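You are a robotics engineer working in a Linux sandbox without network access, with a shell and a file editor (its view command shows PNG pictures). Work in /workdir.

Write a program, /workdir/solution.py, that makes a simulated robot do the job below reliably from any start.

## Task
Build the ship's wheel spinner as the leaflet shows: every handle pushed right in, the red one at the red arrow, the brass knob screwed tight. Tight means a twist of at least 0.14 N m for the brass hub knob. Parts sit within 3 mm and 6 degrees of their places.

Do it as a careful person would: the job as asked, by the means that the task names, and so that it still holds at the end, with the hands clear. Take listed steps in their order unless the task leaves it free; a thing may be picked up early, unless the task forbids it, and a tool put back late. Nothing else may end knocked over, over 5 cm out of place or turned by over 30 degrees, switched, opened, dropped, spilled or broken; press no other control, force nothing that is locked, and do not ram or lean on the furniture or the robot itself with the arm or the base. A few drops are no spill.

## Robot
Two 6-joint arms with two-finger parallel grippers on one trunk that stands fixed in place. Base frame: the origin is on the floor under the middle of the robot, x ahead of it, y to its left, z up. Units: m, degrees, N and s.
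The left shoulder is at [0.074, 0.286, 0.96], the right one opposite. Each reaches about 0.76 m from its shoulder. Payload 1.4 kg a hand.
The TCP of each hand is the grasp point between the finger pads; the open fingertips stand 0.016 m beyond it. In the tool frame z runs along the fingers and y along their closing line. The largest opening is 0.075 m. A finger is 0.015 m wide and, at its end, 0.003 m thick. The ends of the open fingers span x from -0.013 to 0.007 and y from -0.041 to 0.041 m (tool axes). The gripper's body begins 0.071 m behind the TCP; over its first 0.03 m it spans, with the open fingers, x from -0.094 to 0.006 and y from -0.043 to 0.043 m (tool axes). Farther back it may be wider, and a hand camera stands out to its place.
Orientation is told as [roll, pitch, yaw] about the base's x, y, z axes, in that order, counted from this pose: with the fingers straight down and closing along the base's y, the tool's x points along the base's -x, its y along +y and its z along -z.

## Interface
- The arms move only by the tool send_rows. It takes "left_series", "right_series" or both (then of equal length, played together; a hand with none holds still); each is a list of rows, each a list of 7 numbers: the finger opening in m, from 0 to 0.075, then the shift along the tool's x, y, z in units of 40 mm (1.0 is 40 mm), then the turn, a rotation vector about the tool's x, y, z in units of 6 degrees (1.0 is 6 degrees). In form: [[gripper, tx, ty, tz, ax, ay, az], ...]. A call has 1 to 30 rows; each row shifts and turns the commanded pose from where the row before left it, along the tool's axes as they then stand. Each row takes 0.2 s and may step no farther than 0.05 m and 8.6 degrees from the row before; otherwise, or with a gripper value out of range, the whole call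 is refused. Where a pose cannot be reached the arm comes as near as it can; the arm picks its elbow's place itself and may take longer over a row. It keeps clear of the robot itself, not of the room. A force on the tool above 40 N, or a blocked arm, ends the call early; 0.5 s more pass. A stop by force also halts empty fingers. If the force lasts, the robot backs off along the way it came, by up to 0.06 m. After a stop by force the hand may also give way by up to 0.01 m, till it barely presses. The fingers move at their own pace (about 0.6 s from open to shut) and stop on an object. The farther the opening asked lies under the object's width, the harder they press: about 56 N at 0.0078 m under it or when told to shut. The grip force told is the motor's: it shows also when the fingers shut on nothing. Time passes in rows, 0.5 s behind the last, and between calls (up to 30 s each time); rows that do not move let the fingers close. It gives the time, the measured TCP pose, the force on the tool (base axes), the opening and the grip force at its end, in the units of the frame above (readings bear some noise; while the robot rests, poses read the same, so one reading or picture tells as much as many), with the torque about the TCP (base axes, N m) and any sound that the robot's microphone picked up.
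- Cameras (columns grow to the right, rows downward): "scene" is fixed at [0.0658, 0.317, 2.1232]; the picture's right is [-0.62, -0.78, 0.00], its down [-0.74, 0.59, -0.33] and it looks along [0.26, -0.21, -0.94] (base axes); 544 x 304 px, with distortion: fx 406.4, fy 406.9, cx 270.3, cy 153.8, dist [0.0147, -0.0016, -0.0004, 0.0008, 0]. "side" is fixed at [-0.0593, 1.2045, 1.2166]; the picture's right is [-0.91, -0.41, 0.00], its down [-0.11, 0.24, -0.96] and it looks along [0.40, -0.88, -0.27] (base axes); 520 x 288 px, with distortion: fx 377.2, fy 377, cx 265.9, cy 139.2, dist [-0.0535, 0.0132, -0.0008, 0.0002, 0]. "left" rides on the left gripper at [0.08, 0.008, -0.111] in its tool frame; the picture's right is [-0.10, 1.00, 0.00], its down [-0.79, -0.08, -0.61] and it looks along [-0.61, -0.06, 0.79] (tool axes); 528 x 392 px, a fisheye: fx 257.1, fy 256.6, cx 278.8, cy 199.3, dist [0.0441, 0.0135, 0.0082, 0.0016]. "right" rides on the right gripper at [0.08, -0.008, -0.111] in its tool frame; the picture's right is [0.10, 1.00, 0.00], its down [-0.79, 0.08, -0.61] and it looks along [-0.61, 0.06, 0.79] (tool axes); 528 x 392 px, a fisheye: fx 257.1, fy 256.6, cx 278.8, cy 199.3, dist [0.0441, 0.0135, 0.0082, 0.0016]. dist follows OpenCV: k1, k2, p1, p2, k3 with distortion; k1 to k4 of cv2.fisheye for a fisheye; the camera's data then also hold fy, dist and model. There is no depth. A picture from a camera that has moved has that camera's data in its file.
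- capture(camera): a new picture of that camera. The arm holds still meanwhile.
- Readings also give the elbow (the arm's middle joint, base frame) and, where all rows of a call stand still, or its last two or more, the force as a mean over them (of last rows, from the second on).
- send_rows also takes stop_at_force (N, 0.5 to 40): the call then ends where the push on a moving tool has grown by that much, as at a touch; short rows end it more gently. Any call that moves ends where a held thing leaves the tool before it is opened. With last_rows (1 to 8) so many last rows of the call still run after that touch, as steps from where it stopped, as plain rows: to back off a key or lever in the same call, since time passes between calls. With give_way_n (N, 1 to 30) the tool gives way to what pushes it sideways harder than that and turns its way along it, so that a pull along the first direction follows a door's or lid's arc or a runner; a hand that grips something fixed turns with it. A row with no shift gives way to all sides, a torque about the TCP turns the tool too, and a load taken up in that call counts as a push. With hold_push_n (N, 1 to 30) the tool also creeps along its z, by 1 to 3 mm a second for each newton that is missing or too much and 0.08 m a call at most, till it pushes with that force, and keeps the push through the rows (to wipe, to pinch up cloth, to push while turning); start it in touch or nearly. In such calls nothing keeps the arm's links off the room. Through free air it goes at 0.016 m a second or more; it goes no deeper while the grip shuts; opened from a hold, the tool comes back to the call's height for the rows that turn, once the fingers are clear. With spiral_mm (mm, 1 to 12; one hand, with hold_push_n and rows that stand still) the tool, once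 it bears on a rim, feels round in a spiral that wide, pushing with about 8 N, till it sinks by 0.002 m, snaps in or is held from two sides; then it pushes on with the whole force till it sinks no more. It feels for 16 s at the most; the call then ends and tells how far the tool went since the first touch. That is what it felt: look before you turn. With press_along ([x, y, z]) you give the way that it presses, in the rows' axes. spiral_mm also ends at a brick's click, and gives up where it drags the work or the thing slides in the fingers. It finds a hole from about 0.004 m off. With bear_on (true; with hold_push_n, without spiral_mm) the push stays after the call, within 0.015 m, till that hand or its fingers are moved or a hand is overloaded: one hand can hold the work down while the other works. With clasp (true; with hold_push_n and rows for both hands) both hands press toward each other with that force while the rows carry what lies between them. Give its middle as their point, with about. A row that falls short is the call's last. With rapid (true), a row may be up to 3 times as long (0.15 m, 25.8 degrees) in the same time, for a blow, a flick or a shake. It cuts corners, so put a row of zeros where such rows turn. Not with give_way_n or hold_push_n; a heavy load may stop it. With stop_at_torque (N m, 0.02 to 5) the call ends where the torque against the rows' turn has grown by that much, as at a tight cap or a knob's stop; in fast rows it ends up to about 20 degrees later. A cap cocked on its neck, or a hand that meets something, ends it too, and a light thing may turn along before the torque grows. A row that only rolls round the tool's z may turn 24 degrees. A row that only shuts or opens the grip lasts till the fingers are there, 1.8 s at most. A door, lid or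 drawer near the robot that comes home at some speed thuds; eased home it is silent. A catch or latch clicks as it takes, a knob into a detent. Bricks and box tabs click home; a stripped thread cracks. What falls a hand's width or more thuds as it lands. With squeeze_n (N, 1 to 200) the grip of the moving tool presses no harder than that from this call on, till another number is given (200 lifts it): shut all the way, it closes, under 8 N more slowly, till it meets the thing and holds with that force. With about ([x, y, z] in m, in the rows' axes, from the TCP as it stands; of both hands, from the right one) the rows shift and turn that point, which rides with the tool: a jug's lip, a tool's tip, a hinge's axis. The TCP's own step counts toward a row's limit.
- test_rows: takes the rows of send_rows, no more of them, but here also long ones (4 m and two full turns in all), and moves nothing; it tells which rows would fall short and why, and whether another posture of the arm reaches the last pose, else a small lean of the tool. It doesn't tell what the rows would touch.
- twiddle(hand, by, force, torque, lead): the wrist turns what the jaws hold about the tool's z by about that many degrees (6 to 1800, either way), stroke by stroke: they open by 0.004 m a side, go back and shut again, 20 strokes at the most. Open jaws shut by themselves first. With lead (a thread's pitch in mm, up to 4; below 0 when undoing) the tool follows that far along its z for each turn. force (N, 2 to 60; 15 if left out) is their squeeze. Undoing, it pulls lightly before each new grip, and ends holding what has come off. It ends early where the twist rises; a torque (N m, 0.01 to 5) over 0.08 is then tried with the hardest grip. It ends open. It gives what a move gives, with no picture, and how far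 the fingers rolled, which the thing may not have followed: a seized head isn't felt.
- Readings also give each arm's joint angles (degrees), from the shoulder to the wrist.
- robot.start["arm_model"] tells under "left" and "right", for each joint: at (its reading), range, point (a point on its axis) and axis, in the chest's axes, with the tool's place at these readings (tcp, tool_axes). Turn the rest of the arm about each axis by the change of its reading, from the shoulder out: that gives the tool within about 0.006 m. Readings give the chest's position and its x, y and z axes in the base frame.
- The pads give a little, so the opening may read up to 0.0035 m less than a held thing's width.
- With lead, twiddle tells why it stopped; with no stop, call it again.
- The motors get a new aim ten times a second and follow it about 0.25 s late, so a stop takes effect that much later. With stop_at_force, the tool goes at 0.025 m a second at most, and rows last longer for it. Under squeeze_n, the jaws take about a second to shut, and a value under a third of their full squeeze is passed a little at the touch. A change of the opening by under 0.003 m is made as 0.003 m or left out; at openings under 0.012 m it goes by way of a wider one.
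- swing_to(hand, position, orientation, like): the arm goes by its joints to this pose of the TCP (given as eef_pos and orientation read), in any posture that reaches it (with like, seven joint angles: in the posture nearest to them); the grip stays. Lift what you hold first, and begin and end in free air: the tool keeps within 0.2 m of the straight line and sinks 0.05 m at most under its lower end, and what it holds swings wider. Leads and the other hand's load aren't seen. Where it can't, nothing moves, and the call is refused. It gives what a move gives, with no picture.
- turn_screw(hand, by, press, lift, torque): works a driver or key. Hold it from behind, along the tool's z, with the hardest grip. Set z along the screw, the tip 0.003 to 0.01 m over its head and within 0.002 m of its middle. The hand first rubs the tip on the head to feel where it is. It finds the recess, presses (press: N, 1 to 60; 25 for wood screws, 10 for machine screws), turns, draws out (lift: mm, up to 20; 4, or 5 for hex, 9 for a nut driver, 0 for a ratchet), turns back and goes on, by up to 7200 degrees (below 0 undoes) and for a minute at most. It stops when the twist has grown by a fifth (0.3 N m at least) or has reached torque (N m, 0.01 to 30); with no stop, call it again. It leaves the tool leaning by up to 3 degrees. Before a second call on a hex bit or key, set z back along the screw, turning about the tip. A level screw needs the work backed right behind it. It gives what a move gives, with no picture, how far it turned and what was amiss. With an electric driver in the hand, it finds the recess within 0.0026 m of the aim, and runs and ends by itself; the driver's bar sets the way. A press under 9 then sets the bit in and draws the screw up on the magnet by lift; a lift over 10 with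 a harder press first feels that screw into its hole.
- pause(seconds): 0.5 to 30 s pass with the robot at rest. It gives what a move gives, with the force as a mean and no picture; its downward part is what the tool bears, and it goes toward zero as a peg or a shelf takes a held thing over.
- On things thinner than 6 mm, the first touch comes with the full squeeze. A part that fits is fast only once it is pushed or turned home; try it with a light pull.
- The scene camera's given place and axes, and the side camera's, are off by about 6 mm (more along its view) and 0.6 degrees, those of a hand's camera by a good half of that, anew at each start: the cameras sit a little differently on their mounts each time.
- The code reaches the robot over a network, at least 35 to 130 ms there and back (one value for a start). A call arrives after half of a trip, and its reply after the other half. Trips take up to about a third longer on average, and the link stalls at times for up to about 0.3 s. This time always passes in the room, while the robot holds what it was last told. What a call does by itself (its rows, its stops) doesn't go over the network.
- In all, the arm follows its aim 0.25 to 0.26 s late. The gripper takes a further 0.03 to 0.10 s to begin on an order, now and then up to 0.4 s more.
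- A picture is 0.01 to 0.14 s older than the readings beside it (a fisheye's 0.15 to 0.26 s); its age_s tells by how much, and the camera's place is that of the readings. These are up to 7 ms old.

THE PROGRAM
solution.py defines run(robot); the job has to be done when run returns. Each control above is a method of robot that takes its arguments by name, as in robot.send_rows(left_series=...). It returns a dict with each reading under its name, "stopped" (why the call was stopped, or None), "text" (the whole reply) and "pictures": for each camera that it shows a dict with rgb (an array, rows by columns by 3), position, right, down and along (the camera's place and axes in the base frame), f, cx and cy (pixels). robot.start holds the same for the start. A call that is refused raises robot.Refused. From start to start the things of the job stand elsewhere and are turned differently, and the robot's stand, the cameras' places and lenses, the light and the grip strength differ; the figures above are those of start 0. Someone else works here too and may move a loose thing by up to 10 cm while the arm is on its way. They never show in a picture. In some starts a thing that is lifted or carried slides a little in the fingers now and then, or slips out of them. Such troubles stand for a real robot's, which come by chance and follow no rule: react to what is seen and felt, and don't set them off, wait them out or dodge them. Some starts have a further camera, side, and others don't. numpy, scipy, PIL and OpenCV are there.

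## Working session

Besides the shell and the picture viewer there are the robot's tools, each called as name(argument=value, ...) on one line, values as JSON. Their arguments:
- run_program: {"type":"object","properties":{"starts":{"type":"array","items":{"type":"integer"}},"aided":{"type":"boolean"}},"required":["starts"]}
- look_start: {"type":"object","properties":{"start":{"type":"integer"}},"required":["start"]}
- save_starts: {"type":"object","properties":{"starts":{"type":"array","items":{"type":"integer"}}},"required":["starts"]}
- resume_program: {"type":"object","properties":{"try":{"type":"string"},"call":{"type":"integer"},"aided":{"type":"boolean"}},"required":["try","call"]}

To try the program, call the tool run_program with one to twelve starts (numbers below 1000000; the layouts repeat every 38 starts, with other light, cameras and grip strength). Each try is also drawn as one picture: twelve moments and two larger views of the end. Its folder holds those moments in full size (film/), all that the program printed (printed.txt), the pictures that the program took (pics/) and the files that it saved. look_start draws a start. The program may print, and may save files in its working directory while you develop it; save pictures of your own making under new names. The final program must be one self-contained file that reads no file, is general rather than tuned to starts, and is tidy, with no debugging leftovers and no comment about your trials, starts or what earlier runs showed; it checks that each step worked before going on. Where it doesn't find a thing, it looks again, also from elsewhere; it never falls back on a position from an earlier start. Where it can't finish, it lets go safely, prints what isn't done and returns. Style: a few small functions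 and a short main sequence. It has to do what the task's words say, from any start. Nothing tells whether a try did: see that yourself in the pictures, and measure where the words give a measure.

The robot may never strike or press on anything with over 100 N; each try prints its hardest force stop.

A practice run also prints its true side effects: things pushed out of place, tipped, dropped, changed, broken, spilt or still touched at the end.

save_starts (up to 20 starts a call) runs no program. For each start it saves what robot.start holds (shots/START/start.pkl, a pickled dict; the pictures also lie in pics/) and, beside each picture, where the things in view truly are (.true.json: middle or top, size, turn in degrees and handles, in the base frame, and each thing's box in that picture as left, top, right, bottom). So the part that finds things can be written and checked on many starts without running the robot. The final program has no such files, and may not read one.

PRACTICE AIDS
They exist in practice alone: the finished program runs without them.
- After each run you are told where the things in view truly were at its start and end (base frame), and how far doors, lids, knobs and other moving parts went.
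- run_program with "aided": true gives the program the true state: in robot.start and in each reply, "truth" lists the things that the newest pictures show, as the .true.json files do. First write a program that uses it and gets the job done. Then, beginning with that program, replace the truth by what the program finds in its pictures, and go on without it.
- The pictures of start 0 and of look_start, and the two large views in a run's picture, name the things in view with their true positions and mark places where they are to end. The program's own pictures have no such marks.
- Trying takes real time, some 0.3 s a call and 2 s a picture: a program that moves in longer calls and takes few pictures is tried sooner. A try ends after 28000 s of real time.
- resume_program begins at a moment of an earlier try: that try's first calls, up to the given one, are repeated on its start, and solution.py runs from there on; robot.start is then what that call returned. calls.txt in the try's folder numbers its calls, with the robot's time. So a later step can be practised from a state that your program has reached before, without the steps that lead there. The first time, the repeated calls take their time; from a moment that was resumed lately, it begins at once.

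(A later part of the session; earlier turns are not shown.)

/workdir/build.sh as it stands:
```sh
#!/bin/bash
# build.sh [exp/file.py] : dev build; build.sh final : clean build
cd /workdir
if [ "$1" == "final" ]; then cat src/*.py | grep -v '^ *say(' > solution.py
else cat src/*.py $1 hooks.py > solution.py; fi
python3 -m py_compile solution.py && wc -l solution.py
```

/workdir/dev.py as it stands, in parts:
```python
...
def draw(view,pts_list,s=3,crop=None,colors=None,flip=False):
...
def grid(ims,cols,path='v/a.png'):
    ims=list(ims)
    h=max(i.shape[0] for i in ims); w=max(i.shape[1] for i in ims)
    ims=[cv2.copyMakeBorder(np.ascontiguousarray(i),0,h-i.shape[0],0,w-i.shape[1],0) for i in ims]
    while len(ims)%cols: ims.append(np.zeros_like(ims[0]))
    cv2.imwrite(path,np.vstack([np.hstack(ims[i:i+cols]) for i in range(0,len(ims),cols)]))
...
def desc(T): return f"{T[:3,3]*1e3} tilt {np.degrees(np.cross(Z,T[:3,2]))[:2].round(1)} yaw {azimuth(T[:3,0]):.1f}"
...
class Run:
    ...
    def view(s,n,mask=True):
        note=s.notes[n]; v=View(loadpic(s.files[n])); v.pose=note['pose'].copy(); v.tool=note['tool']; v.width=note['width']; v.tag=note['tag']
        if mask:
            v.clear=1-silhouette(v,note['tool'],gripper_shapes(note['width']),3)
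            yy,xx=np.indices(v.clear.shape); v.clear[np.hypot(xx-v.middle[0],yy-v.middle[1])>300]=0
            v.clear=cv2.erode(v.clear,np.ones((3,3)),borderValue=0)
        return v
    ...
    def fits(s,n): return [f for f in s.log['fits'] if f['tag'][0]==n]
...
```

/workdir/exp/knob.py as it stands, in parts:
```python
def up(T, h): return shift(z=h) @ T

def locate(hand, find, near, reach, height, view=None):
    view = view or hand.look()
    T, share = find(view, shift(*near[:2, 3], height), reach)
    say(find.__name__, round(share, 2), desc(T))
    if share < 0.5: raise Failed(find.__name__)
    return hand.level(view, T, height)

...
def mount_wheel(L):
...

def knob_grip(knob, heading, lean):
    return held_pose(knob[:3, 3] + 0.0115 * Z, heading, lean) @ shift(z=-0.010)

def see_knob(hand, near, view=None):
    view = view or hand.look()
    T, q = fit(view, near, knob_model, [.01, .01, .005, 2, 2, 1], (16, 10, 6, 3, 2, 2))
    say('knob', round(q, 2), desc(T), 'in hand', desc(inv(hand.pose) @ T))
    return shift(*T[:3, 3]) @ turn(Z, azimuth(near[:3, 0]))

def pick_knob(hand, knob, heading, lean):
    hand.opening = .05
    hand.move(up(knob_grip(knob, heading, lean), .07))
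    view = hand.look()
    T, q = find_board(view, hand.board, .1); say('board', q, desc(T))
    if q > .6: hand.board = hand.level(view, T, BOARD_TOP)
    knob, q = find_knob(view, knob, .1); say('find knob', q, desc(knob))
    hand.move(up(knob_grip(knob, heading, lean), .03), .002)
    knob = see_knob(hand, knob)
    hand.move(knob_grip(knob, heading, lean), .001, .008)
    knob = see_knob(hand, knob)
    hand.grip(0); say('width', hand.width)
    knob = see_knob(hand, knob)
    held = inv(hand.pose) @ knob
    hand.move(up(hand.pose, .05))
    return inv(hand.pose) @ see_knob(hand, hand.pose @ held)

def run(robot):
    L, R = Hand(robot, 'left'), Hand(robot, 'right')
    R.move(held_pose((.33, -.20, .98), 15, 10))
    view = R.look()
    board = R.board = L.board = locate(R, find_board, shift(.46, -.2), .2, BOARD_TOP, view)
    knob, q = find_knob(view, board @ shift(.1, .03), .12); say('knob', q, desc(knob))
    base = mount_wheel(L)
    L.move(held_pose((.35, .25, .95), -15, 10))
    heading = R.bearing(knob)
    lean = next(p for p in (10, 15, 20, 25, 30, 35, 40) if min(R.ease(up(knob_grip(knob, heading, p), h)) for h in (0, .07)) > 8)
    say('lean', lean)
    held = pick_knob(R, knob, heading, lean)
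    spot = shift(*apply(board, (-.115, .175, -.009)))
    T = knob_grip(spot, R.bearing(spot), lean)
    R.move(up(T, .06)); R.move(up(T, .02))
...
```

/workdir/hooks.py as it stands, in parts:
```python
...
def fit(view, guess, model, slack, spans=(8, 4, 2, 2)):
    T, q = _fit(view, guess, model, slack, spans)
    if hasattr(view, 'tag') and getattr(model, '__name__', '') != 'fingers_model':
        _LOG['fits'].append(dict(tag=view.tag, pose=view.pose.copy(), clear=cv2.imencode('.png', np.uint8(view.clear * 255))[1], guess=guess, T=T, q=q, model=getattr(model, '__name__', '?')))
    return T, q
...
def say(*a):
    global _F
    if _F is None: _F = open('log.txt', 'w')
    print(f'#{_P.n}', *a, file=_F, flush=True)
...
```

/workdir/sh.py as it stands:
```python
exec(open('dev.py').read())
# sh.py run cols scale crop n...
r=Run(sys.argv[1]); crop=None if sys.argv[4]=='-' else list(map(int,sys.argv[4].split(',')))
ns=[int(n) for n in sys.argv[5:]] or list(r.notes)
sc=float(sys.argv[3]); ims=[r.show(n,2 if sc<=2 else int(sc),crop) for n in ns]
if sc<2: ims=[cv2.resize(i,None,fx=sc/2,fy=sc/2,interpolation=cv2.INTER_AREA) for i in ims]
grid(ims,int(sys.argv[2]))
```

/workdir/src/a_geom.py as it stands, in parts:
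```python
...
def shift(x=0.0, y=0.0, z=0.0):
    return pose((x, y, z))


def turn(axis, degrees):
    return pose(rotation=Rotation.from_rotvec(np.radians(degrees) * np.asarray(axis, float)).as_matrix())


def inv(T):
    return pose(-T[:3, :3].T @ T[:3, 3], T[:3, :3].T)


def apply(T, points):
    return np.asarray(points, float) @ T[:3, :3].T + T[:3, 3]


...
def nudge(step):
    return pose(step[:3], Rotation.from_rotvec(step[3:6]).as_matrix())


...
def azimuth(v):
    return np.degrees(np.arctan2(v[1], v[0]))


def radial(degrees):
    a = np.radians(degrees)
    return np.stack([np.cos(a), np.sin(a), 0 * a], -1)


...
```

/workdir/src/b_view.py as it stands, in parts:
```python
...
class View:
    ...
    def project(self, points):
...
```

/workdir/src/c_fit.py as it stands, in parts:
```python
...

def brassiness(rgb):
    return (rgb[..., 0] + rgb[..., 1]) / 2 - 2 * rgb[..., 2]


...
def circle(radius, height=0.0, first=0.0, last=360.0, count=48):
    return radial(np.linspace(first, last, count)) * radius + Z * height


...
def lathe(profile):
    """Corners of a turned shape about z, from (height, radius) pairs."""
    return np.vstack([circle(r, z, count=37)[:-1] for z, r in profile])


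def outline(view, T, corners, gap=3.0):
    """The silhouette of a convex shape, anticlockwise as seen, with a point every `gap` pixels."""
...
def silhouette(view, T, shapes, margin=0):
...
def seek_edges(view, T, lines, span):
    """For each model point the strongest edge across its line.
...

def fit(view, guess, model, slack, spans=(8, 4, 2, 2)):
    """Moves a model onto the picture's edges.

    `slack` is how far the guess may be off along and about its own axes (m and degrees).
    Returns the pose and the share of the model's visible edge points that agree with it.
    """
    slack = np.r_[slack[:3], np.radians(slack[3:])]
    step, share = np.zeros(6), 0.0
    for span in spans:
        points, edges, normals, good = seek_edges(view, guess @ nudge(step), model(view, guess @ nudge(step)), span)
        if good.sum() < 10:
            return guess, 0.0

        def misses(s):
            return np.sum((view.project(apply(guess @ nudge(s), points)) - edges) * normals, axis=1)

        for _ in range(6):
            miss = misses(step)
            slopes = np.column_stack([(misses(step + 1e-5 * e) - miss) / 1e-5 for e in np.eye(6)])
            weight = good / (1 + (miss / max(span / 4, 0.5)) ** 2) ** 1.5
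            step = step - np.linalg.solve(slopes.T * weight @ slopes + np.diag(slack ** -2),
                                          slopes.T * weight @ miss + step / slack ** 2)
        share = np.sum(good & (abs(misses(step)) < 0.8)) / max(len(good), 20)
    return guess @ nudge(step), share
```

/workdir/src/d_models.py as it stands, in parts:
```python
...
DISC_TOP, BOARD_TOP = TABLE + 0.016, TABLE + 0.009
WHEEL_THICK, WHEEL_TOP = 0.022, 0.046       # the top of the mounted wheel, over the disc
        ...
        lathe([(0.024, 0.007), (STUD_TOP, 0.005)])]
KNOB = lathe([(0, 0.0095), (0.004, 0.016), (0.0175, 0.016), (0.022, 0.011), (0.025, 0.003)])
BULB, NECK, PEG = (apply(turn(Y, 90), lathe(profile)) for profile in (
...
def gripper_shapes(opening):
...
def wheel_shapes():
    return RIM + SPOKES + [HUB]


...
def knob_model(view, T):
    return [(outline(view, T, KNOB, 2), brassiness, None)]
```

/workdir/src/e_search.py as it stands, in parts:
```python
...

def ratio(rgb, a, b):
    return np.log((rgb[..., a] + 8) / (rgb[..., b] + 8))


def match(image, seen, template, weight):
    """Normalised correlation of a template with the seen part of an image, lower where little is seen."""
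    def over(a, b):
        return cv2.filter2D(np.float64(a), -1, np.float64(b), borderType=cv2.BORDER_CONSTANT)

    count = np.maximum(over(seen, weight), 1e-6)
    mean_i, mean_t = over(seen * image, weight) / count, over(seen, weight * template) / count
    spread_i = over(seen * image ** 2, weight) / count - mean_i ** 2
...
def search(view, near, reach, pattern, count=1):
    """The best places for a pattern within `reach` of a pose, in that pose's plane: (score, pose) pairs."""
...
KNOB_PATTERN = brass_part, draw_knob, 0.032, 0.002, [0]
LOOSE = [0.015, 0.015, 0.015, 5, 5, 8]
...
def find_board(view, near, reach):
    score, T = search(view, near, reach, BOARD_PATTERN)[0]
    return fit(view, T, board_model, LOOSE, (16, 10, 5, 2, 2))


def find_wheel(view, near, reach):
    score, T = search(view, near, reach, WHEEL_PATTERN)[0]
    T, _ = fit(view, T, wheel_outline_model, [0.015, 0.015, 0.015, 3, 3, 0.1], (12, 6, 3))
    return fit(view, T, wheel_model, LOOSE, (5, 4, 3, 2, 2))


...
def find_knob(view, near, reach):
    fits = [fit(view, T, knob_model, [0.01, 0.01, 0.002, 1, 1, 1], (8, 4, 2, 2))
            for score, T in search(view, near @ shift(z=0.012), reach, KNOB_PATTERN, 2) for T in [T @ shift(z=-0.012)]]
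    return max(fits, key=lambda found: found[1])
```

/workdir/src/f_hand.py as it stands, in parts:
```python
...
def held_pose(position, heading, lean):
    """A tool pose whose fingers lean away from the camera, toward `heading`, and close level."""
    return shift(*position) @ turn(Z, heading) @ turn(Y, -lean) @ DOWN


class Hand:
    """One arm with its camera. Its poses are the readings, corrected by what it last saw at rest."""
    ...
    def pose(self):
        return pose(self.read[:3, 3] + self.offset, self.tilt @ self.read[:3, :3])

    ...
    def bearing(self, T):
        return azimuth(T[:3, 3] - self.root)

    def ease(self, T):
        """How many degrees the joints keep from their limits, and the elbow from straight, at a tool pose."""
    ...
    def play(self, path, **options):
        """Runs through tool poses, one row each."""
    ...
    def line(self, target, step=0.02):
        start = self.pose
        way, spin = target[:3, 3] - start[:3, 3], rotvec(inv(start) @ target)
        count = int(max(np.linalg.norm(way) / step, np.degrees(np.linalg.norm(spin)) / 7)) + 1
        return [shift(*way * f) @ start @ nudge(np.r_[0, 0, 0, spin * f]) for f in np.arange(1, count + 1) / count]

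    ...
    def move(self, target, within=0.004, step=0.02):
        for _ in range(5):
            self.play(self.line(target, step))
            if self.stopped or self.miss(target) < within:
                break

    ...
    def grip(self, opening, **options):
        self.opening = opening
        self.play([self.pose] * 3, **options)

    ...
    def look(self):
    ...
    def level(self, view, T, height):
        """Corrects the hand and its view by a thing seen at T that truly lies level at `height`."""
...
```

View /workdir/v/a.png

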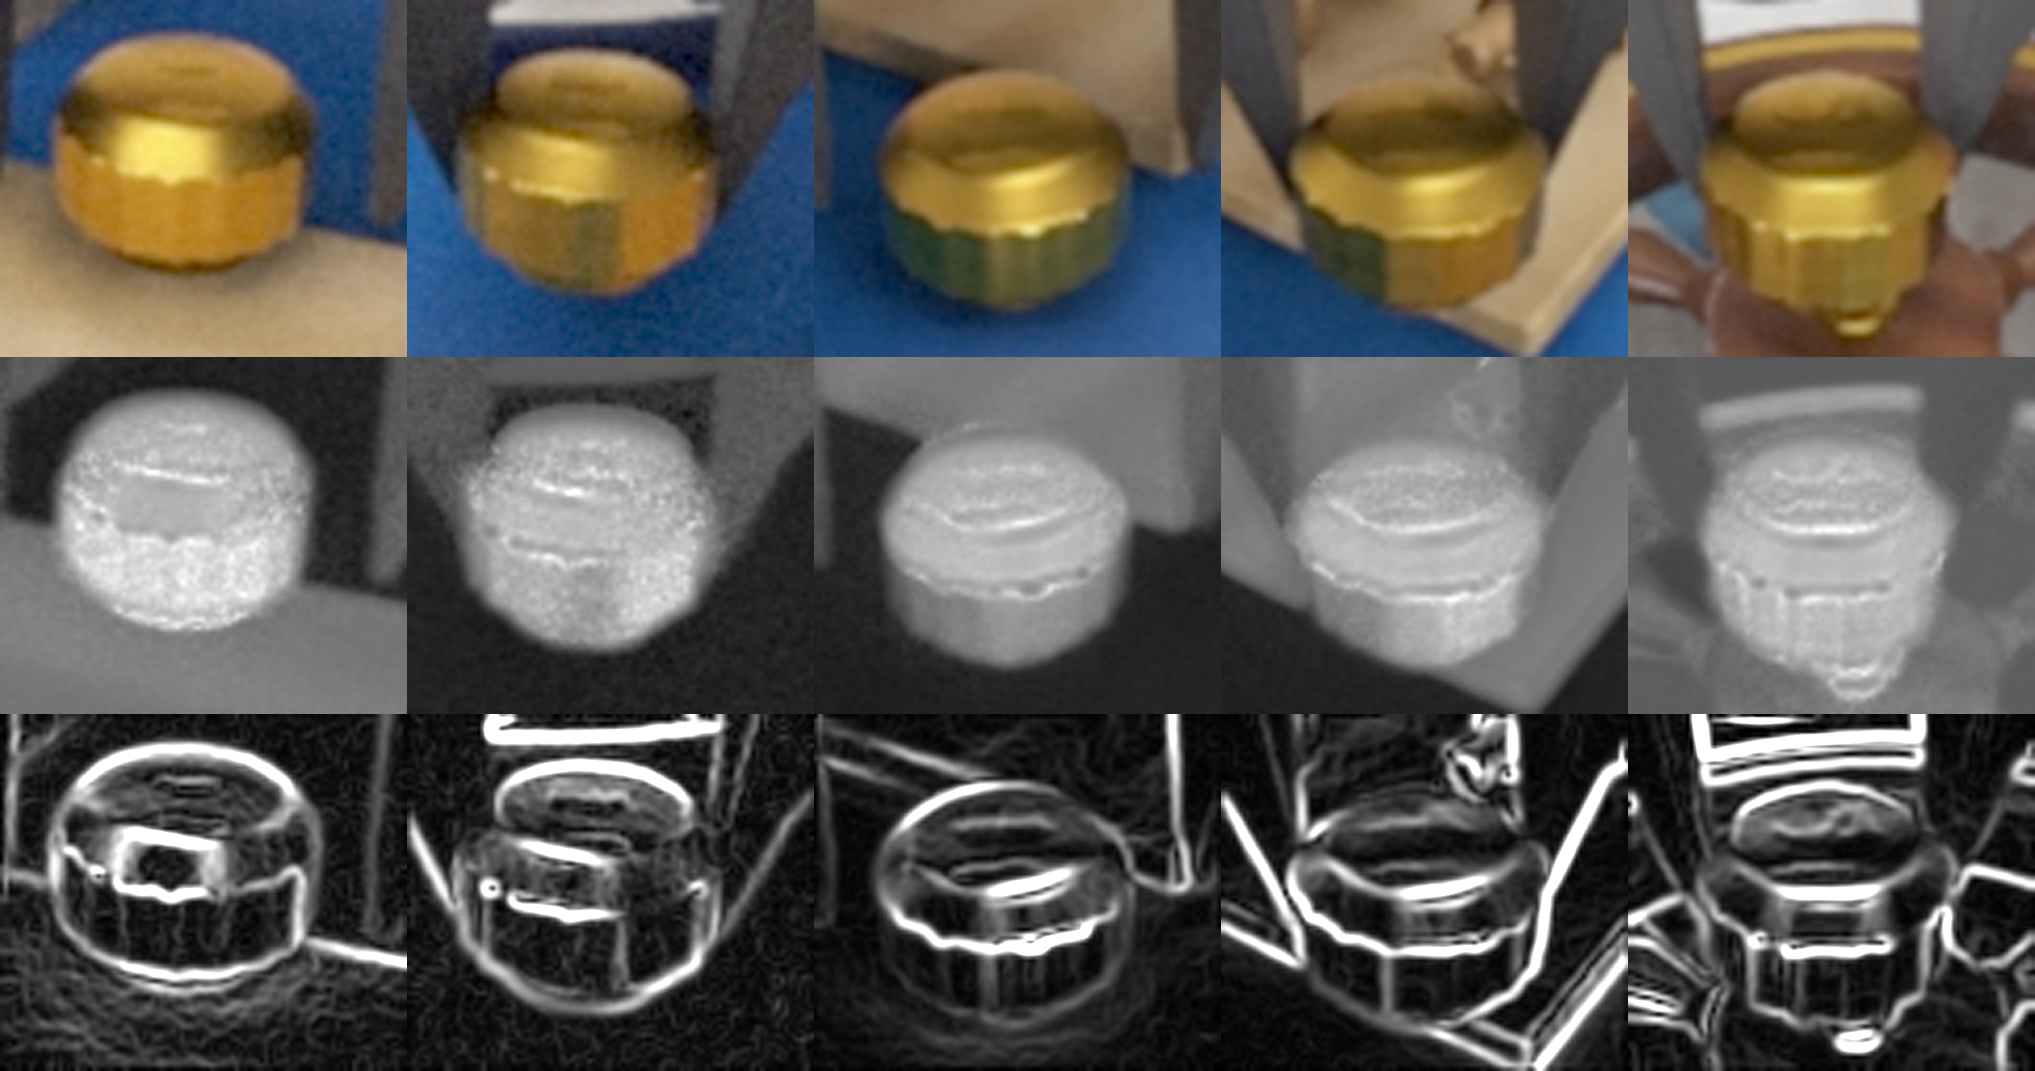

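```bash
cd /workdir && cat > t5.py <<'EOF'
exec(open('dev.py').read())
def gold(rgb): return 50*np.clip(ratio(rgb,1,2),-1,1.4)
r=Run('runs/009_start0'); data=[]
for n,z in ((57,.769),(62,.769),(69,.769),(90,.76),(94,.76),(97,.76),(104,.76)):
    v=r.view(n)
    near=shift(.514,-.21,BOARD_TOP)
    B,q=find_board(v,near,.05)
    v.pose=shift(*B[:2,3],BOARD_TOP)@turn(Z,azimuth(B[:3,0]))@inv(B)@v.pose
    K0=[f for f in r.fits(n) if f['model']=='knob_model'][0]['T']
    s,K=search(v,shift(*K0[:2,3],z+.012),.04,KNOB_PATTERN)[0]
    K=K@shift(z=-.012); print(n,q,desc(B),s,desc(K)); data.append([v,K,n])
def shape(p): return lathe([(0,.009),(p[0],p[1]),(p[2],p[3]),(p[4],p[5]),(.025,p[6])])
p=np.array([4,15.5,17.5,16,22.5,12.5,4])/1e3
for it in range(5):
    E=[]
    for d in data:
        v,K,n=d
        model=lambda v,T:[(outline(v,T,shape(p),2),gold,None)]
        d[1],q=fit(v,K,model,[.01,.01,.0003,.01,.01,.01],(8,4,2,2) if it==0 else (2,))
        pts,e,nn,g=seek_edges(v,d[1],model(v,d[1]),2); E.append(e[g])
        if it==4: print(n,q,desc(d[1]), 'free z',desc(fit(v,d[1],model,[.01,.01,.01,.01,.01,.01],(2,2))[0]))
    def res(x):
        out=[]
        for i,((v,K,n),e) in enumerate(zip(data,E)):
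            T=K@shift(*x[7+2*i:9+2*i]); px=v.project(apply(T,shape(x[:7]))); h=cv2.convexHull(np.float32(px*100))
            out+=[cv2.pointPolygonTest(h,(float(a*100),float(b*100)),True)/100 for a,b in e]
        return np.r_[out,(x[:7]-p0)*300]
    p0=p.copy()
    s=least_squares(res,np.r_[p,np.zeros(2*len(data))],loss='soft_l1',f_scale=.3,diff_step=None,x_scale=1e-3,jac=lambda x:np.column_stack([(res(x+2e-5*e)-res(x-2e-5*e))/4e-5 for e in np.eye(len(x))]),max_nfev=6)
    p=s.x[:7]; print(p*1e3,np.std(s.fun))
ims=[]
for v,K,n in data:
    c=v.project(apply(K,[0,0,.012])); a=azimuth(apply(inv(K),v.pose[:3,3]))
    ims.append(draw(v,[v.project(apply(K,outline(v,K,shape(p),2))),v.project(apply(K,circle(p[3],p[2],a-70,a+70,20)))],6,(c[0]-40,c[1]-40,c[0]+40,c[1]+40),flip=True))
grid(ims,4)
EOF
python3 t5.py
```

```text
57 0.9166666666666666 [ 514.1085 -206.7697  771.3952] tilt [ 0.3 -0.7] yaw -2.8 0.8586192077131105 [ 627.5856 -177.7171  769.    ] tilt [0. 0.] yaw 0.0
62 0.9186991869918699 [ 511.6197 -207.0985  768.9436] tilt [0.6 0.4] yaw -2.0 0.8188997199012691 [ 626.0103 -177.332   769.    ] tilt [0. 0.] yaw 0.0
69 0.8947368421052632 [ 511.2675 -205.7173  769.2836] tilt [0.5 0.2] yaw -2.2 0.5713994416805636 [ 622.0345 -177.3263  769.    ] tilt [0. 0.] yaw 0.0
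90 0.8260869565217391 [ 489.0763 -210.5962  766.6498] tilt [1.3 0.7] yaw -2.9 0.8379404229178993 [401.8827 -44.1656 760.    ] tilt [0. 0.] yaw 0.0
94 0.898876404494382 [ 519.2568 -220.2422  772.9645] tilt [-1.3  1.1] yaw 4.0 0.8367990221390259 [400.8491 -69.303  760.    ] tilt [0. 0.] yaw 0.0
97 0.9014084507042254 [ 517.2687 -218.6433  769.9226] tilt [-0.2  0.5] yaw 4.0 0.8642640617634362 [400.8    -67.6546 760.    ] tilt [0. 0.] yaw 0.0
104 0.1527777777777778 [ 491.5145 -195.7156  767.4894] tilt [1.6 2.7] yaw -5.5 0.6805184231136973 [385.5212 -56.3769 760.    ] tilt [0. 0.] yaw 0.0
[ 5.4939 14.9904 17.9115 16.0019 23.0939 12.3234  4.    ] 0.530662639361752
[ 5.9145 14.9226 17.7053 15.9881 23.2902 12.0412  4.    ] 0.5996164294427125
[ 6.6218 14.8779 18.0775 15.9304 23.281  12.2312  4.    ] 0.5950953699765235
[ 7.145  14.9012 18.345  15.8327 23.2162 12.4031  4.    ] 0.6149241669598249
57 0.927536231884058 [ 628.1271 -179.1148  768.8247] tilt [0. 0.] yaw -0.0 free z [ 629.3005 -178.689   767.2442] tilt [0. 0.] yaw -0.0
62 0.6071428571428571 [ 624.9293 -176.6914  769.0166] tilt [0. 0.] yaw 0.0 free z [ 625.1357 -176.7015  768.5873] tilt [0. 0.] yaw 0.0
69 0.7659574468085106 [ 624.9915 -175.9801  768.6806] tilt [-0.  0.] yaw 0.0 free z [ 624.9451 -175.9854  768.6932] tilt [-0.  0.] yaw 0.0
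90 0.810126582278481 [398.0555 -46.0347 759.7794] tilt [0. 0.] yaw 0.0 free z [398.0615 -46.0192 759.749 ] tilt [0. 0.] yaw 0.0
94 0.6984126984126984 [399.7256 -64.8345 759.9704] tilt [-0. -0.] yaw -0.0 free z [400.7382 -66.3469 757.434 ] tilt [-0.  0.] yaw -0.0
97 0.6506024096385542 [397.2464 -63.0785 760.2   ] tilt [-0. -0.] yaw 0.0 free z [395.9228 -61.8946 762.2247] tilt [-0. -0.] yaw 0.0
104 0.14772727272727273 [383.257  -55.2731 759.9627] tilt [ 0. -0.] yaw -0.0 free z [383.5143 -55.5174 759.6896] tilt [ 0. -0.] yaw -0.0
[ 7.2734 14.8785 18.3249 15.7891 23.209  12.4488  4.    ] 0.589878685417732
```

View /workdir/v/a.png

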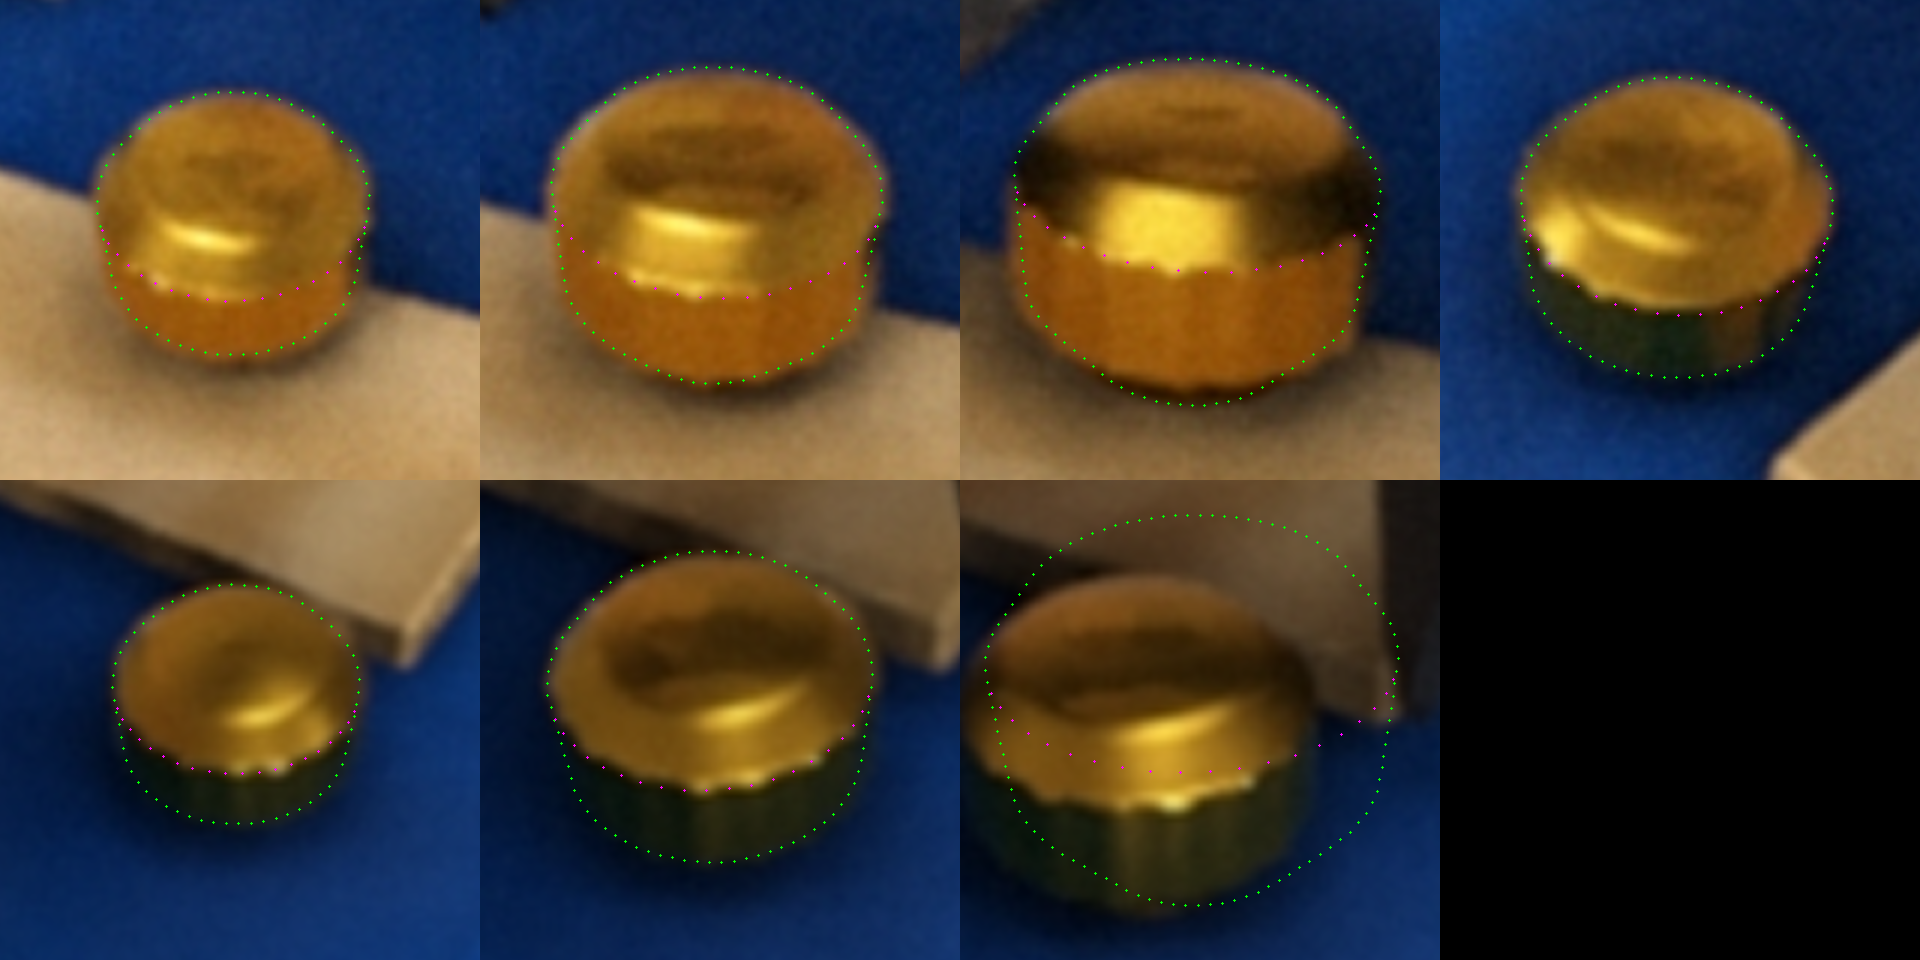

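```bash
cd /workdir && python3 - <<'EOF'
s=open('src/c_fit.py').read()
s=s.replace('''def brassiness(rgb):
    return (rgb[..., 0] + rgb[..., 1]) / 2 - 2 * rgb[..., 2]
''','''def ratio(rgb, a, b):
    return np.log((rgb[..., a] + 8) / (rgb[..., b] + 8))


def brassiness(rgb):
    return 50 * np.clip(ratio(rgb, 1, 2), -1, 1.4)


def greenness(rgb):
    return rgb[..., 1]
''')
i=s.index('def fit(')
s=s[:i]+'''def fit(views, guess, model, slack, spans=(8, 4, 2, 2)):
    """Moves a model onto the edges in one picture or in a list of them.

    `slack` is how far the guess may be off along and about its own axes (m and degrees).
    Returns the pose and the share of the model's visible edge points that agree with it.
    """
    views = views if isinstance(views, list) else [views]
    slack = np.r_[slack[:3], np.radians(slack[3:])]
    step, share = np.zeros(6), 0.0
    for span in spans:
        found = [seek_edges(view, guess @ nudge(step), model(view, guess @ nudge(step)), span) for view in views]
        good = np.concatenate([part[3] for part in found])
        if good.sum() < 10:
            return guess, 0.0

        def misses(s):
            return np.concatenate([np.sum((view.project(apply(guess @ nudge(s), points)) - edges) * normals, axis=1)
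                                   for view, (points, edges, normals, _) in zip(views, found)])

        for _ in range(6):
            miss = misses(step)
            slopes = np.column_stack([(misses(step + 1e-5 * e) - miss) / 1e-5 for e in np.eye(6)])
            weight = good / (1 + (miss / max(span / 4, 0.5)) ** 2) ** 1.5
            step = step - np.linalg.solve(slopes.T * weight @ slopes + np.diag(slack ** -2),
                                          slopes.T * weight @ miss + step / slack ** 2)
        share = np.sum(good & (abs(misses(step)) < 0.8)) / max(len(good), 20)
    return guess @ nudge(step), share
'''
open('src/c_fit.py','w').write(s)
s=open('src/e_search.py').read()
s=s.replace('''def ratio(rgb, a, b):
    return np.log((rgb[..., a] + 8) / (rgb[..., b] + 8))


''','')
s=s.replace("[0.01, 0.01, 0.002, 1, 1, 1], (8, 4, 2, 2))","[0.01, 0.01, 0.0002, 0.1, 0.1, 0.1], (8, 4, 2, 2))")
open('src/e_search.py','w').write(s)
s=open('src/d_models.py').read()
s=s.replace("KNOB = lathe([(0, 0.0095), (0.004, 0.016), (0.0175, 0.016), (0.022, 0.011), (0.025, 0.003)])","KNOB = lathe([(0, 0.009), (0.005, 0.0152), (0.0177, 0.0158), (0.023, 0.0122), (0.025, 0.004)])")
s=s.replace('''    return [(outline(view, T, KNOB, 2), brassiness, None)]''','''    """The knob's outline, and the near side of its shoulder."""
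    near = azimuth(apply(inv(T), view.pose[:3, 3]))
    return [(outline(view, T, KNOB, 2), brassiness, None), (circle(0.0155, 0.0177, near - 55, near + 55, 16), greenness, None)]''')
open('src/d_models.py','w').write(s)
s=open('hooks.py').read()
s=s.replace("""    if hasattr(view, 'tag') and getattr(model, '__name__', '') != 'fingers_model':
        _LOG""","""    for view in (view if isinstance(view, list) else [view]):
      if hasattr(view, 'tag') and getattr(model, '__name__', '') != 'fingers_model':
        _LOG""")
open('hooks.py','w').write(s)

s=open('exp/knob.py').read()
s=s[:s.index('def knob_grip')]+'''
def knob_grip(knob, heading, lean):
    return held_pose(knob[:3, 3] + 0.0115 * Z, heading, lean) @ shift(z=-0.010)

FLAT = [.01, .01, .0001, .1, .1, .1]
def see_knob(hand, near, view=None, slack=FLAT):
    view = view or hand.look()
    T, q = fit(view, near, knob_model, slack, (10, 6, 3, 2, 2))
    say('knob', round(q, 2), desc(T), 'in hand', desc(inv(hand.pose) @ T))
    return shift(*T[:3, 3]) @ turn(Z, azimuth(near[:3, 0]))

def pick_knob(hand, knob, heading, lean):
    hand.opening = .05
    for h in (.07, .03):
        hand.move(up(knob_grip(knob, heading, lean), h), .002)
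        view = hand.look()
        T, q = find_board(view, hand.board, .1); say('board', q, desc(T))
        if q > .6: hand.board = hand.level(view, T, BOARD_TOP)
        K, q = find_knob(view, knob, .1); say('find knob', q, desc(K)); knob = shift(*K[:2, 3], knob[2, 3])
    hand.move(knob_grip(knob, heading, lean), .001, .008)
    knob = see_knob(hand, knob)
    hand.grip(0); say('width', hand.width)
    knob = see_knob(hand, knob)
    held = inv(hand.pose) @ knob
    hand.move(up(hand.pose, .05))
    see_knob(hand, hand.pose @ held)
    return held

def see_spinner(hand, view, hide=()):
    clear = view.clear
    for T, shapes in hide: view.clear = view.clear * (1 - silhouette(view, T, shapes, 3))
    W, qw = find_wheel(view, shift(*hand.base[:2, 3], DISC_TOP + WHEEL_TOP), .05)
    view.clear = view.clear * (1 - silhouette(view, W, wheel_shapes(), 2))
    B, q = fit(view, W @ shift(z=-WHEEL_TOP) @ turn(Z, azimuth(hand.base[:3, 0]) - azimuth(W[:3, 0])), base_model, LOOSE, (10, 6, 3, 2, 2))
    say(hand.name, 'spinner', round(qw, 2), round(q, 2), desc(B), 'wheel', desc(inv(B) @ W))
    hand.base = hand.level(view, B, DISC_TOP)
    view.clear = clear

def stereo(L, R, k):
    a = L.look(); see_spinner(L, a, [(k, [KNOB])])
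    b = R.look()
    M = R.base @ inv(L.base)
    see_spinner(R, b, [(M @ k, [KNOB]), (M @ L.pose, gripper_shapes(L.width))])
    b.pose = L.base @ inv(R.base) @ b.pose
    b.clear *= 1 - silhouette(b, L.pose, gripper_shapes(L.width), 1)
    k1, q1 = fit(a, k, knob_model, [.003, .003, .003, 1, 1, .1], (10, 6, 3, 2, 2))
    k2, q2 = fit([a, b], k1, knob_model, [.003, .003, .003, 1, 1, .1], (6, 3, 2, 2))
    say('prior', desc(inv(L.base) @ k), 'mono', round(q1, 2), desc(inv(L.base) @ k1), 'stereo', round(q2, 2), desc(inv(L.base) @ k2))
    return shift(*k2[:3, 3])

def run(robot):
    L, R = Hand(robot, 'left'), Hand(robot, 'right')
    R.move(held_pose((.33, -.20, .98), 15, 10))
    view = R.look()
    board = R.board = L.board = locate(R, find_board, shift(.46, -.2), .2, BOARD_TOP, view)
    knob, q = find_knob(view, board @ shift(.1, .03), .12); say('knob', q, desc(knob)); knob[2, 3] = BOARD_TOP
    base = L.base = R.base = mount_wheel(L)
    L.move(held_pose((.35, .25, .95), -15, 10))
    heading = R.bearing(knob)
    lean = next(p for p in (10, 15, 20, 25, 30, 35, 40) if min(R.ease(up(knob_grip(knob, heading, p), h)) for h in (0, .07)) > 8)
    held = pick_knob(R, knob, heading, lean)
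    spot = shift(*apply(board, (-.115, .175, -.009)))
    T = knob_grip(spot, R.bearing(spot), lean)
    R.move(up(T, .06)); R.move(up(T, .02))
    R.play(R.line(up(R.pose, -.03), .003), stop_at_force=4); say('down', desc(R.pose), R.force)
    R.grip(.05)
    R.move(up(R.pose, .05))
    R.move(held_pose((.33, -.25, .98), 15, 10))
    lean = 20
    held = pick_knob(L, spot, L.bearing(spot), lean)
    L.move(up(L.pose, .06))
    head = L.bearing(base)
    R.opening = .075
    R.move(held_pose(base[:3, 3] - .15 * radial(R.bearing(base)) + .09 * Z, R.bearing(base), 35))
    for h in (.04, .018, .016):
        goal = shift(*L.base[:2, 3], DISC_TOP + WHEEL_TOP + h)
        T = knob_grip(goal, head + 30, lean)
        L.move(shift(*(goal[:3, 3] - (T @ held)[:3, 3])) @ T, .0007)
        k = stereo(L, R, L.pose @ held); held = inv(L.pose) @ k
    L.move(shift(*(L.base[:2, 3] - k[:2, 3]), 0) @ L.pose, .0005)
    L.play(L.line(up(L.pose, -.010), .002), stop_at_force=4)
    k = stereo(L, R, L.pose @ held); say(L.force)
    c = L.base[:3, 3]
    def spin(T, a): return shift(*c) @ turn(Z, a) @ shift(*-c) @ T
    for i in range(10):
        L.play([up(spin(L.pose, -a), -.001) for a in np.arange(7.5, 61, 7.5)], stop_at_torque=.2)
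        say('stroke', desc(L.pose), L.force, L.torque)
        L.grip(.045)
        L.move(knob_grip(k, head + 30, lean), .001)
        k = stereo(L, R, k)
        c = k[:3, 3]
        L.move(knob_grip(k, head + 30, lean), .001)
        L.grip(0)
    L.grip(.045)
    L.move(up(L.pose, .05))
    L.look()
'''
open('exp/knob.py','w').write(s)
EOF
./build.sh exp/knob.py
```

```text
800 solution.py
```

run_program(starts=[0], aided=true)

```text
start 0: the program ran to its end; ended at 325 s after 274 calls; force stops 0; side effects: none; picture: runs/010_start0/film.png
truly, at the start (base frame, m): numbered spinner base middle [0.515, 0.097, 0.797], turned -84.0 degrees; ship wheel middle [0.475, 0.397, 0.78], turned -86.0 degrees; wheel handle middle [0.432, -0.152, 0.788], turned 172.0 degrees; wheel handle middle [0.432, -0.277, 0.788], turned 172.0 degrees; wheel handle middle [0.49, -0.152, 0.788], turned 172.0 degrees; red wheel handle middle [0.49, -0.277, 0.788], turned 172.0 degrees; wheel handle middle [0.548, -0.152, 0.788], turned 172.0 degrees; wheel handle middle [0.548, -0.277, 0.788], turned 172.0 degrees; brass hub knob middle [0.625, -0.181, 0.781], turned -116.0 degrees; handle board middle [0.512, -0.215, 0.773], turned -90.0 degrees
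truly, at the end (base frame, m): numbered spinner base middle [0.515, 0.097, 0.797], turned -84.0 degrees; ship wheel middle [0.516, 0.097, 0.811], turned -126.0 degrees; wheel handle middle [0.432, -0.152, 0.788], turned 173.0 degrees; wheel handle middle [0.432, -0.277, 0.788], turned 173.0 degrees; wheel handle middle [0.49, -0.152, 0.788], turned 173.0 degrees; red wheel handle middle [0.49, -0.277, 0.788], turned 173.0 degrees; wheel handle middle [0.548, -0.152, 0.788], turned 173.0 degrees; wheel handle middle [0.548, -0.277, 0.788], turned 173.0 degrees; brass hub knob middle [0.526, 0.14, 0.792], turned 121.0 degrees; handle board middle [0.512, -0.215, 0.773], turned -90.0 degrees; spinner leaflet middle [0.77, 0.08, 0.893], turned -90.0 degrees; wheel board middle [0.499, 0.446, 0.771], turned -89.0 degrees; striped menu card middle [0.744, 0.456, 0.802], turned -55.0 degrees; striped menu card middle [0.727, -0.354, 0.799], turned -121.0 degrees
calls 274 cpu 46 robot time 325.4
```

```bash
cd /workdir && tail -n +18 runs/010_start0/log.txt | sed 's/tilt //g; s/  */ /g' | cut -c1-200 | head -60
```

```text
#43 wheel on base [-0.7 0.9 88.6] [-0.1 0.4] yaw -168.5 [-2.2 2. -2.6]
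#48 held 0.8205980066445183 [510.5 95.7 851.2] [-0.1 -0.2] yaw 0.2 [-5.8 75.7 -0.2] [ 0.2 -9.9] yaw 118.8
#48 base 1.0 [510.6 96.2 776.1] [-0. 0.2] yaw 168.5
#48 wheel on base [ 0.2 0.6 75.2] [-0. 0.4] yaw -168.3 [ 6.1 -3.2 -2.8]
#53 end 0.7777777777777778 0.9876543209876543 [ 0.2 0. 45.9] [-0.1 0.8] yaw -168.4
#59 board 0.923728813559322 [ 513.7 -206.4 770.3] [ 0.3 -0.6] yaw -2.7
#59 find knob 0.6 [ 626.5 -179.3 769. ] [-0. 0.] yaw -2.9
#64 board 0.928 [ 511.6 -204.7 770. ] [ 0.1 -0.1] yaw -2.5
#64 find knob 0.5656565656565656 [ 625.8 -176.7 769. ] [-0. 0.] yaw 0.0
#71 knob 0.66 [ 625.6 -178.4 769. ] [-0. 0.] yaw -0.0 in hand [ 5.9 -0.6 19.8] [ -0. -24.3] yaw -168.0
#72 width 0.0307
#74 knob 0.8 [ 628.1 -177.1 769. ] [ 0. -0.] yaw -0.0 in hand [ 4.4 0.2 22.6] [ 0.1 -24.2] yaw -167.8
#81 knob 0.46 [ 628.1 -179.2 817.5] [-0.1 0.4] yaw -0.0 in hand [ 4.1 -1.7 22.8] [ 0.1 -24.3] yaw -167.8
#85 send_rows stopped: stopped in row 10 (right hand): the force on the tool changed by as much as was asked; the commanded pose now lies on the row's line, as far along as the tool g
#85 down [403.4 -43.6 780.6] [-14.4 19.6] yaw -143.4 [-4.5 -3.2 1.7]
#91 board 0.9263157894736842 [ 519.8 -220. 772.8] [-1.2 0.8] yaw 4.1
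#91 find knob 0.5625 [407.8 -59.8 760. ] [-0. -0.] yaw 0.0
#96 board 0.9130434782608695 [ 518.7 -219.8 770.5] [-0.2 0.3] yaw 4.0
#96 find knob 0.6041666666666666 [405.8 -60.3 760. ] [-0. 0.] yaw 0.0
#100 knob 0.48 [405.2 -59.6 760. ] [-0. -0.] yaw -0.0 in hand [ 5.5 0.8 20. ] [ 0.3 -19.9] yaw 133.9
#101 width 0.0302
#103 knob 0.47 [404.6 -60.5 760. ] [-0. -0.] yaw -0.0 in hand [ 5.6 0. 19.8] [ 0.2 -19.9] yaw 133.9
#107 knob 0.47 [406. -59.6 811.4] [0.1 0.1] yaw 0.0 in hand [ 5.7 1.4 20.1] [ 0.2 -19.9] yaw 133.9
#120 left spinner 0.78 0.99 [523.3 94.2 775. ] [ 0.9 -2.2] yaw 168.1 wheel [ 0.2 -0.2 46.2] [0.2 0.3] yaw -168.7
#122 right spinner 0.29 1.0 [520. 98.7 775.2] [0.8 1.6] yaw 161.4 wheel [-1.8 19.3 44.3] [-7.4 -2.1] yaw -157.2
#122 prior [10.7 -2.5 83.2] [-0.3 -0.8] yaw -118.0 mono 0.38 [ 8.7 -4.4 81.9] [-0.3 -1. ] yaw -118.0 stereo 0.53 [ 4.5 -4.1 78.1] [-0.2 -1.4] yaw -118.0
#129 left spinner 0.74 0.97 [518.1 90.3 775.6] [-0.4 0. ] yaw 167.8 wheel [ 0.2 -0.1 46.3] [0. 0.5] yaw -168.6
#131 right spinner 0.62 1.0 [525. 95.7 776.5] [-0. -0.2] yaw 161.2 wheel [ 6. 6. 49.6] [ 1.9 -1.1] yaw -167.8
#131 prior [-0.2 -2.2 63.6] [-1.5 2.5] yaw -167.9 mono 0.53 [-2.3 -2.1 62.5] [-1.2 2.3] yaw -167.9 stereo 0.49 [-2.7 -2.2 62.2] [-1. 2.4] yaw -167.9
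#135 left spinner 0.78 0.99 [518.2 91.7 776.7] [-0.1 0.1] yaw 168.0 wheel [ 0.2 -0.1 46.2] [0. 0.4] yaw -168.6
#137 right spinner 0.52 1.0 [524.6 95.8 776.1] [ 0.1 -0.1] yaw 161.2 wheel [-2. -6.1 41.3] [0.5 0.1] yaw -161.9
#137 prior [ 0. 1.3 62.6] [0.9 0.1] yaw -168.1 mono 0.45 [-0.1 1.5 61.6] [0.8 0.3] yaw -168.1 stereo 0.54 [-2. 1.1 59.5] [ 0.9 -0.1] yaw -168.1
#143 send_rows stopped: stopped in row 4 (left hand): the force on the tool changed by as much as was asked; the commanded pose now lies on the row's line, as far along as the tool got
#145 left spinner 0.78 0.99 [518.5 93.3 775.3] [ 0.1 -0. ] yaw 168.1 wheel [ 0.1 -0.2 46.2] [0.1 0.3] yaw -168.6
#147 right spinner 0.55 1.0 [524.3 95.2 775.6] [-0.1 0.1] yaw 161.2 wheel [ 5.2 5. 49.8] [ 1.3 -1.9] yaw -162.3
#147 prior [-1.2 1.6 59.1] [0.3 0.1] yaw -168.0 mono 0.62 [-2.7 0.5 58.5] [ 0.4 -0.2] yaw -168.0 stereo 0.57 [-3.1 0.3 58.1] [ 0.3 -0.3] yaw -168.0
#147 [-5.9 3. -1.9]
#148 stroke [511.4 103.4 866.4] [16.1 11.4] yaw 125.8 [-6. 1.5 -1.5] [0. 0. 0.08]
#153 left spinner 0.74 1.0 [517.8 90.3 776. ] [ 0.2 -0.2] yaw 167.9 wheel [-0.4 -0.2 46.3] [0.2 0.2] yaw -110.1
#155 right spinner 0.7 1.0 [524.8 95.5 776. ] [ 0.1 -0.1] yaw 161.2 wheel [-0.6 -2.6 45.8] [-1.3 0.4] yaw -170.9
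#155 prior [-3.4 -2.9 58.1] [0. 0.] yaw -167.9 mono 0.17 [-1.6 -2.2 61.2] [-0.1 0.3] yaw -167.9 stereo 0.17 [-0.8 -2. 61.7] [-0.1 0.4] yaw -167.9
#159 stroke [518.5 95.7 860.3] [15.4 12.4] yaw 126.1 [-8. 3.2 0.1] [ 0.01 -0.03 0.07]
#163 left spinner 0.74 1.0 [517.7 90.2 775.8] [-0.1 0. ] yaw 167.8 wheel [-0.4 -0.1 46.3] [0.2 0.3] yaw -170.1
#165 right spinner 0.72 1.0 [524.6 95.3 775.9] [-0. 0.] yaw 161.2 wheel [-0.8 -3. 45.5] [-1.2 0.4] yaw -170.1
#165 prior [-0.6 -1.7 61.7] [0. 0.] yaw -167.8 mono 0.16 [ 0.3 -1.9 63.2] [-0. 0.1] yaw -167.8 stereo 0.2 [ 0.8 -1.8 63.5] [-0. 0.1] yaw -167.8
#168 stroke [517. 96. 859.2] [15.2 12.1] yaw 126.2 [-8.3 2.5 0.4] [ 0.05 -0.1 0.06]
#173 left spinner 0.77 1.0 [517.7 90.7 775.6] [-0.1 0.1] yaw 167.8 wheel [-0.4 0. 46.3] [0. 0.3] yaw -110.1
#175 right spinner 0.71 1.0 [524.7 95.2 776. ] [-0. 0.] yaw 161.2 wheel [-0.7 -2.4 46. ] [-1.3 0.3] yaw -170.5
#175 prior [ 0.9 -1.3 63.5] [0. 0.] yaw -167.8 mono 0.18 [ 1.3 -0.6 63.9] [-0.1 0.1] yaw -167.8 stereo 0.19 [ 1.4 -0.6 63.9] [-0.1 0.2] yaw -167.8
#181 stroke [514.5 95.2 861.3] [15.9 12. ] yaw 125.8 [ 3.2 -1.7 1. ] [0.03 0.04 0.08]
#185 left spinner 0.75 1.0 [517.5 91. 776.1] [0. 0.1] yaw 167.9 wheel [-0.3 -0. 46.3] [0. 0.4] yaw -170.1
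#187 right spinner 0.55 1.0 [524.8 95.3 776.1] [ 0.1 -0. ] yaw 161.2 wheel [-2. -4.5 42.2] [0.7 0. ] yaw -165.2
#187 prior [ 1.2 -0.4 63.9] [0. 0.] yaw -167.9 mono 0.16 [ 2.1 -1.8 64.8] [-0. 0.2] yaw -167.9 stereo 0.15 [ 2.5 -1.8 65. ] [-0. 0.3] yaw -167.9
#194 stroke [516.1 95.6 864.8] [16.2 11.9] yaw 125.8 [-7.6 2.3 0. ] [ 0.03 -0.09 0.07]
#202 left spinner 0.75 0.99 [518.4 90.9 776.6] [ 0.1 -0.2] yaw 167.9 wheel [-0.4 -0.1 46.3] [0.1 0.3] yaw -170.1
#204 right spinner 0.7 1.0 [524.8 94.9 776. ] [-0. 0.] yaw 161.2 wheel [-0.9 -3.1 45.5] [-1.3 0.5] yaw -170.6
#204 prior [ 2.9 -1.9 65. ] [0. 0.] yaw -167.9 mono 0.15 [ 3.9 -2.9 66. ] [-0. 0.1] yaw -167.9 stereo 0.16 [ 4.3 -2.9 66.2] [-0.1 0.1] yaw -167.9
#208 stroke [513.8 96.1 864. ] [16. 12.] yaw 125.8 [-7.9 1.9 -0.1] [ 0. -0.06 0.04]
#214 left spinner 0.72 1.0 [518.1 90.8 775.4] [-0.1 0.1] yaw 167.9 wheel [-0.3 0.1 46.3] [-0. 0.5] yaw -170.1
#216 right spinner 0.67 1.0 [524.9 94.9 776. ] [-0.1 -0. ] yaw 161.1 wheel [-0.5 -2.6 44.2] [ 1.9 -0.4] yaw -170.3
```

```bash
cd /workdir && python3 sh.py runs/010_start0 4 4 210,120,340,240 103 107 120 129 135 145 153 163 && cp v/a.png v/b.png && python3 sh.py runs/010_start0 4 4 200,120,330,240 122 131 147 155 && python3 -c "
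import cv2,numpy as np
cv2.imwrite('v/a.png',np.vstack([cv2.imread('v/b.png'),cv2.imread('v/a.png')]))"
```

```text
(no output)
```

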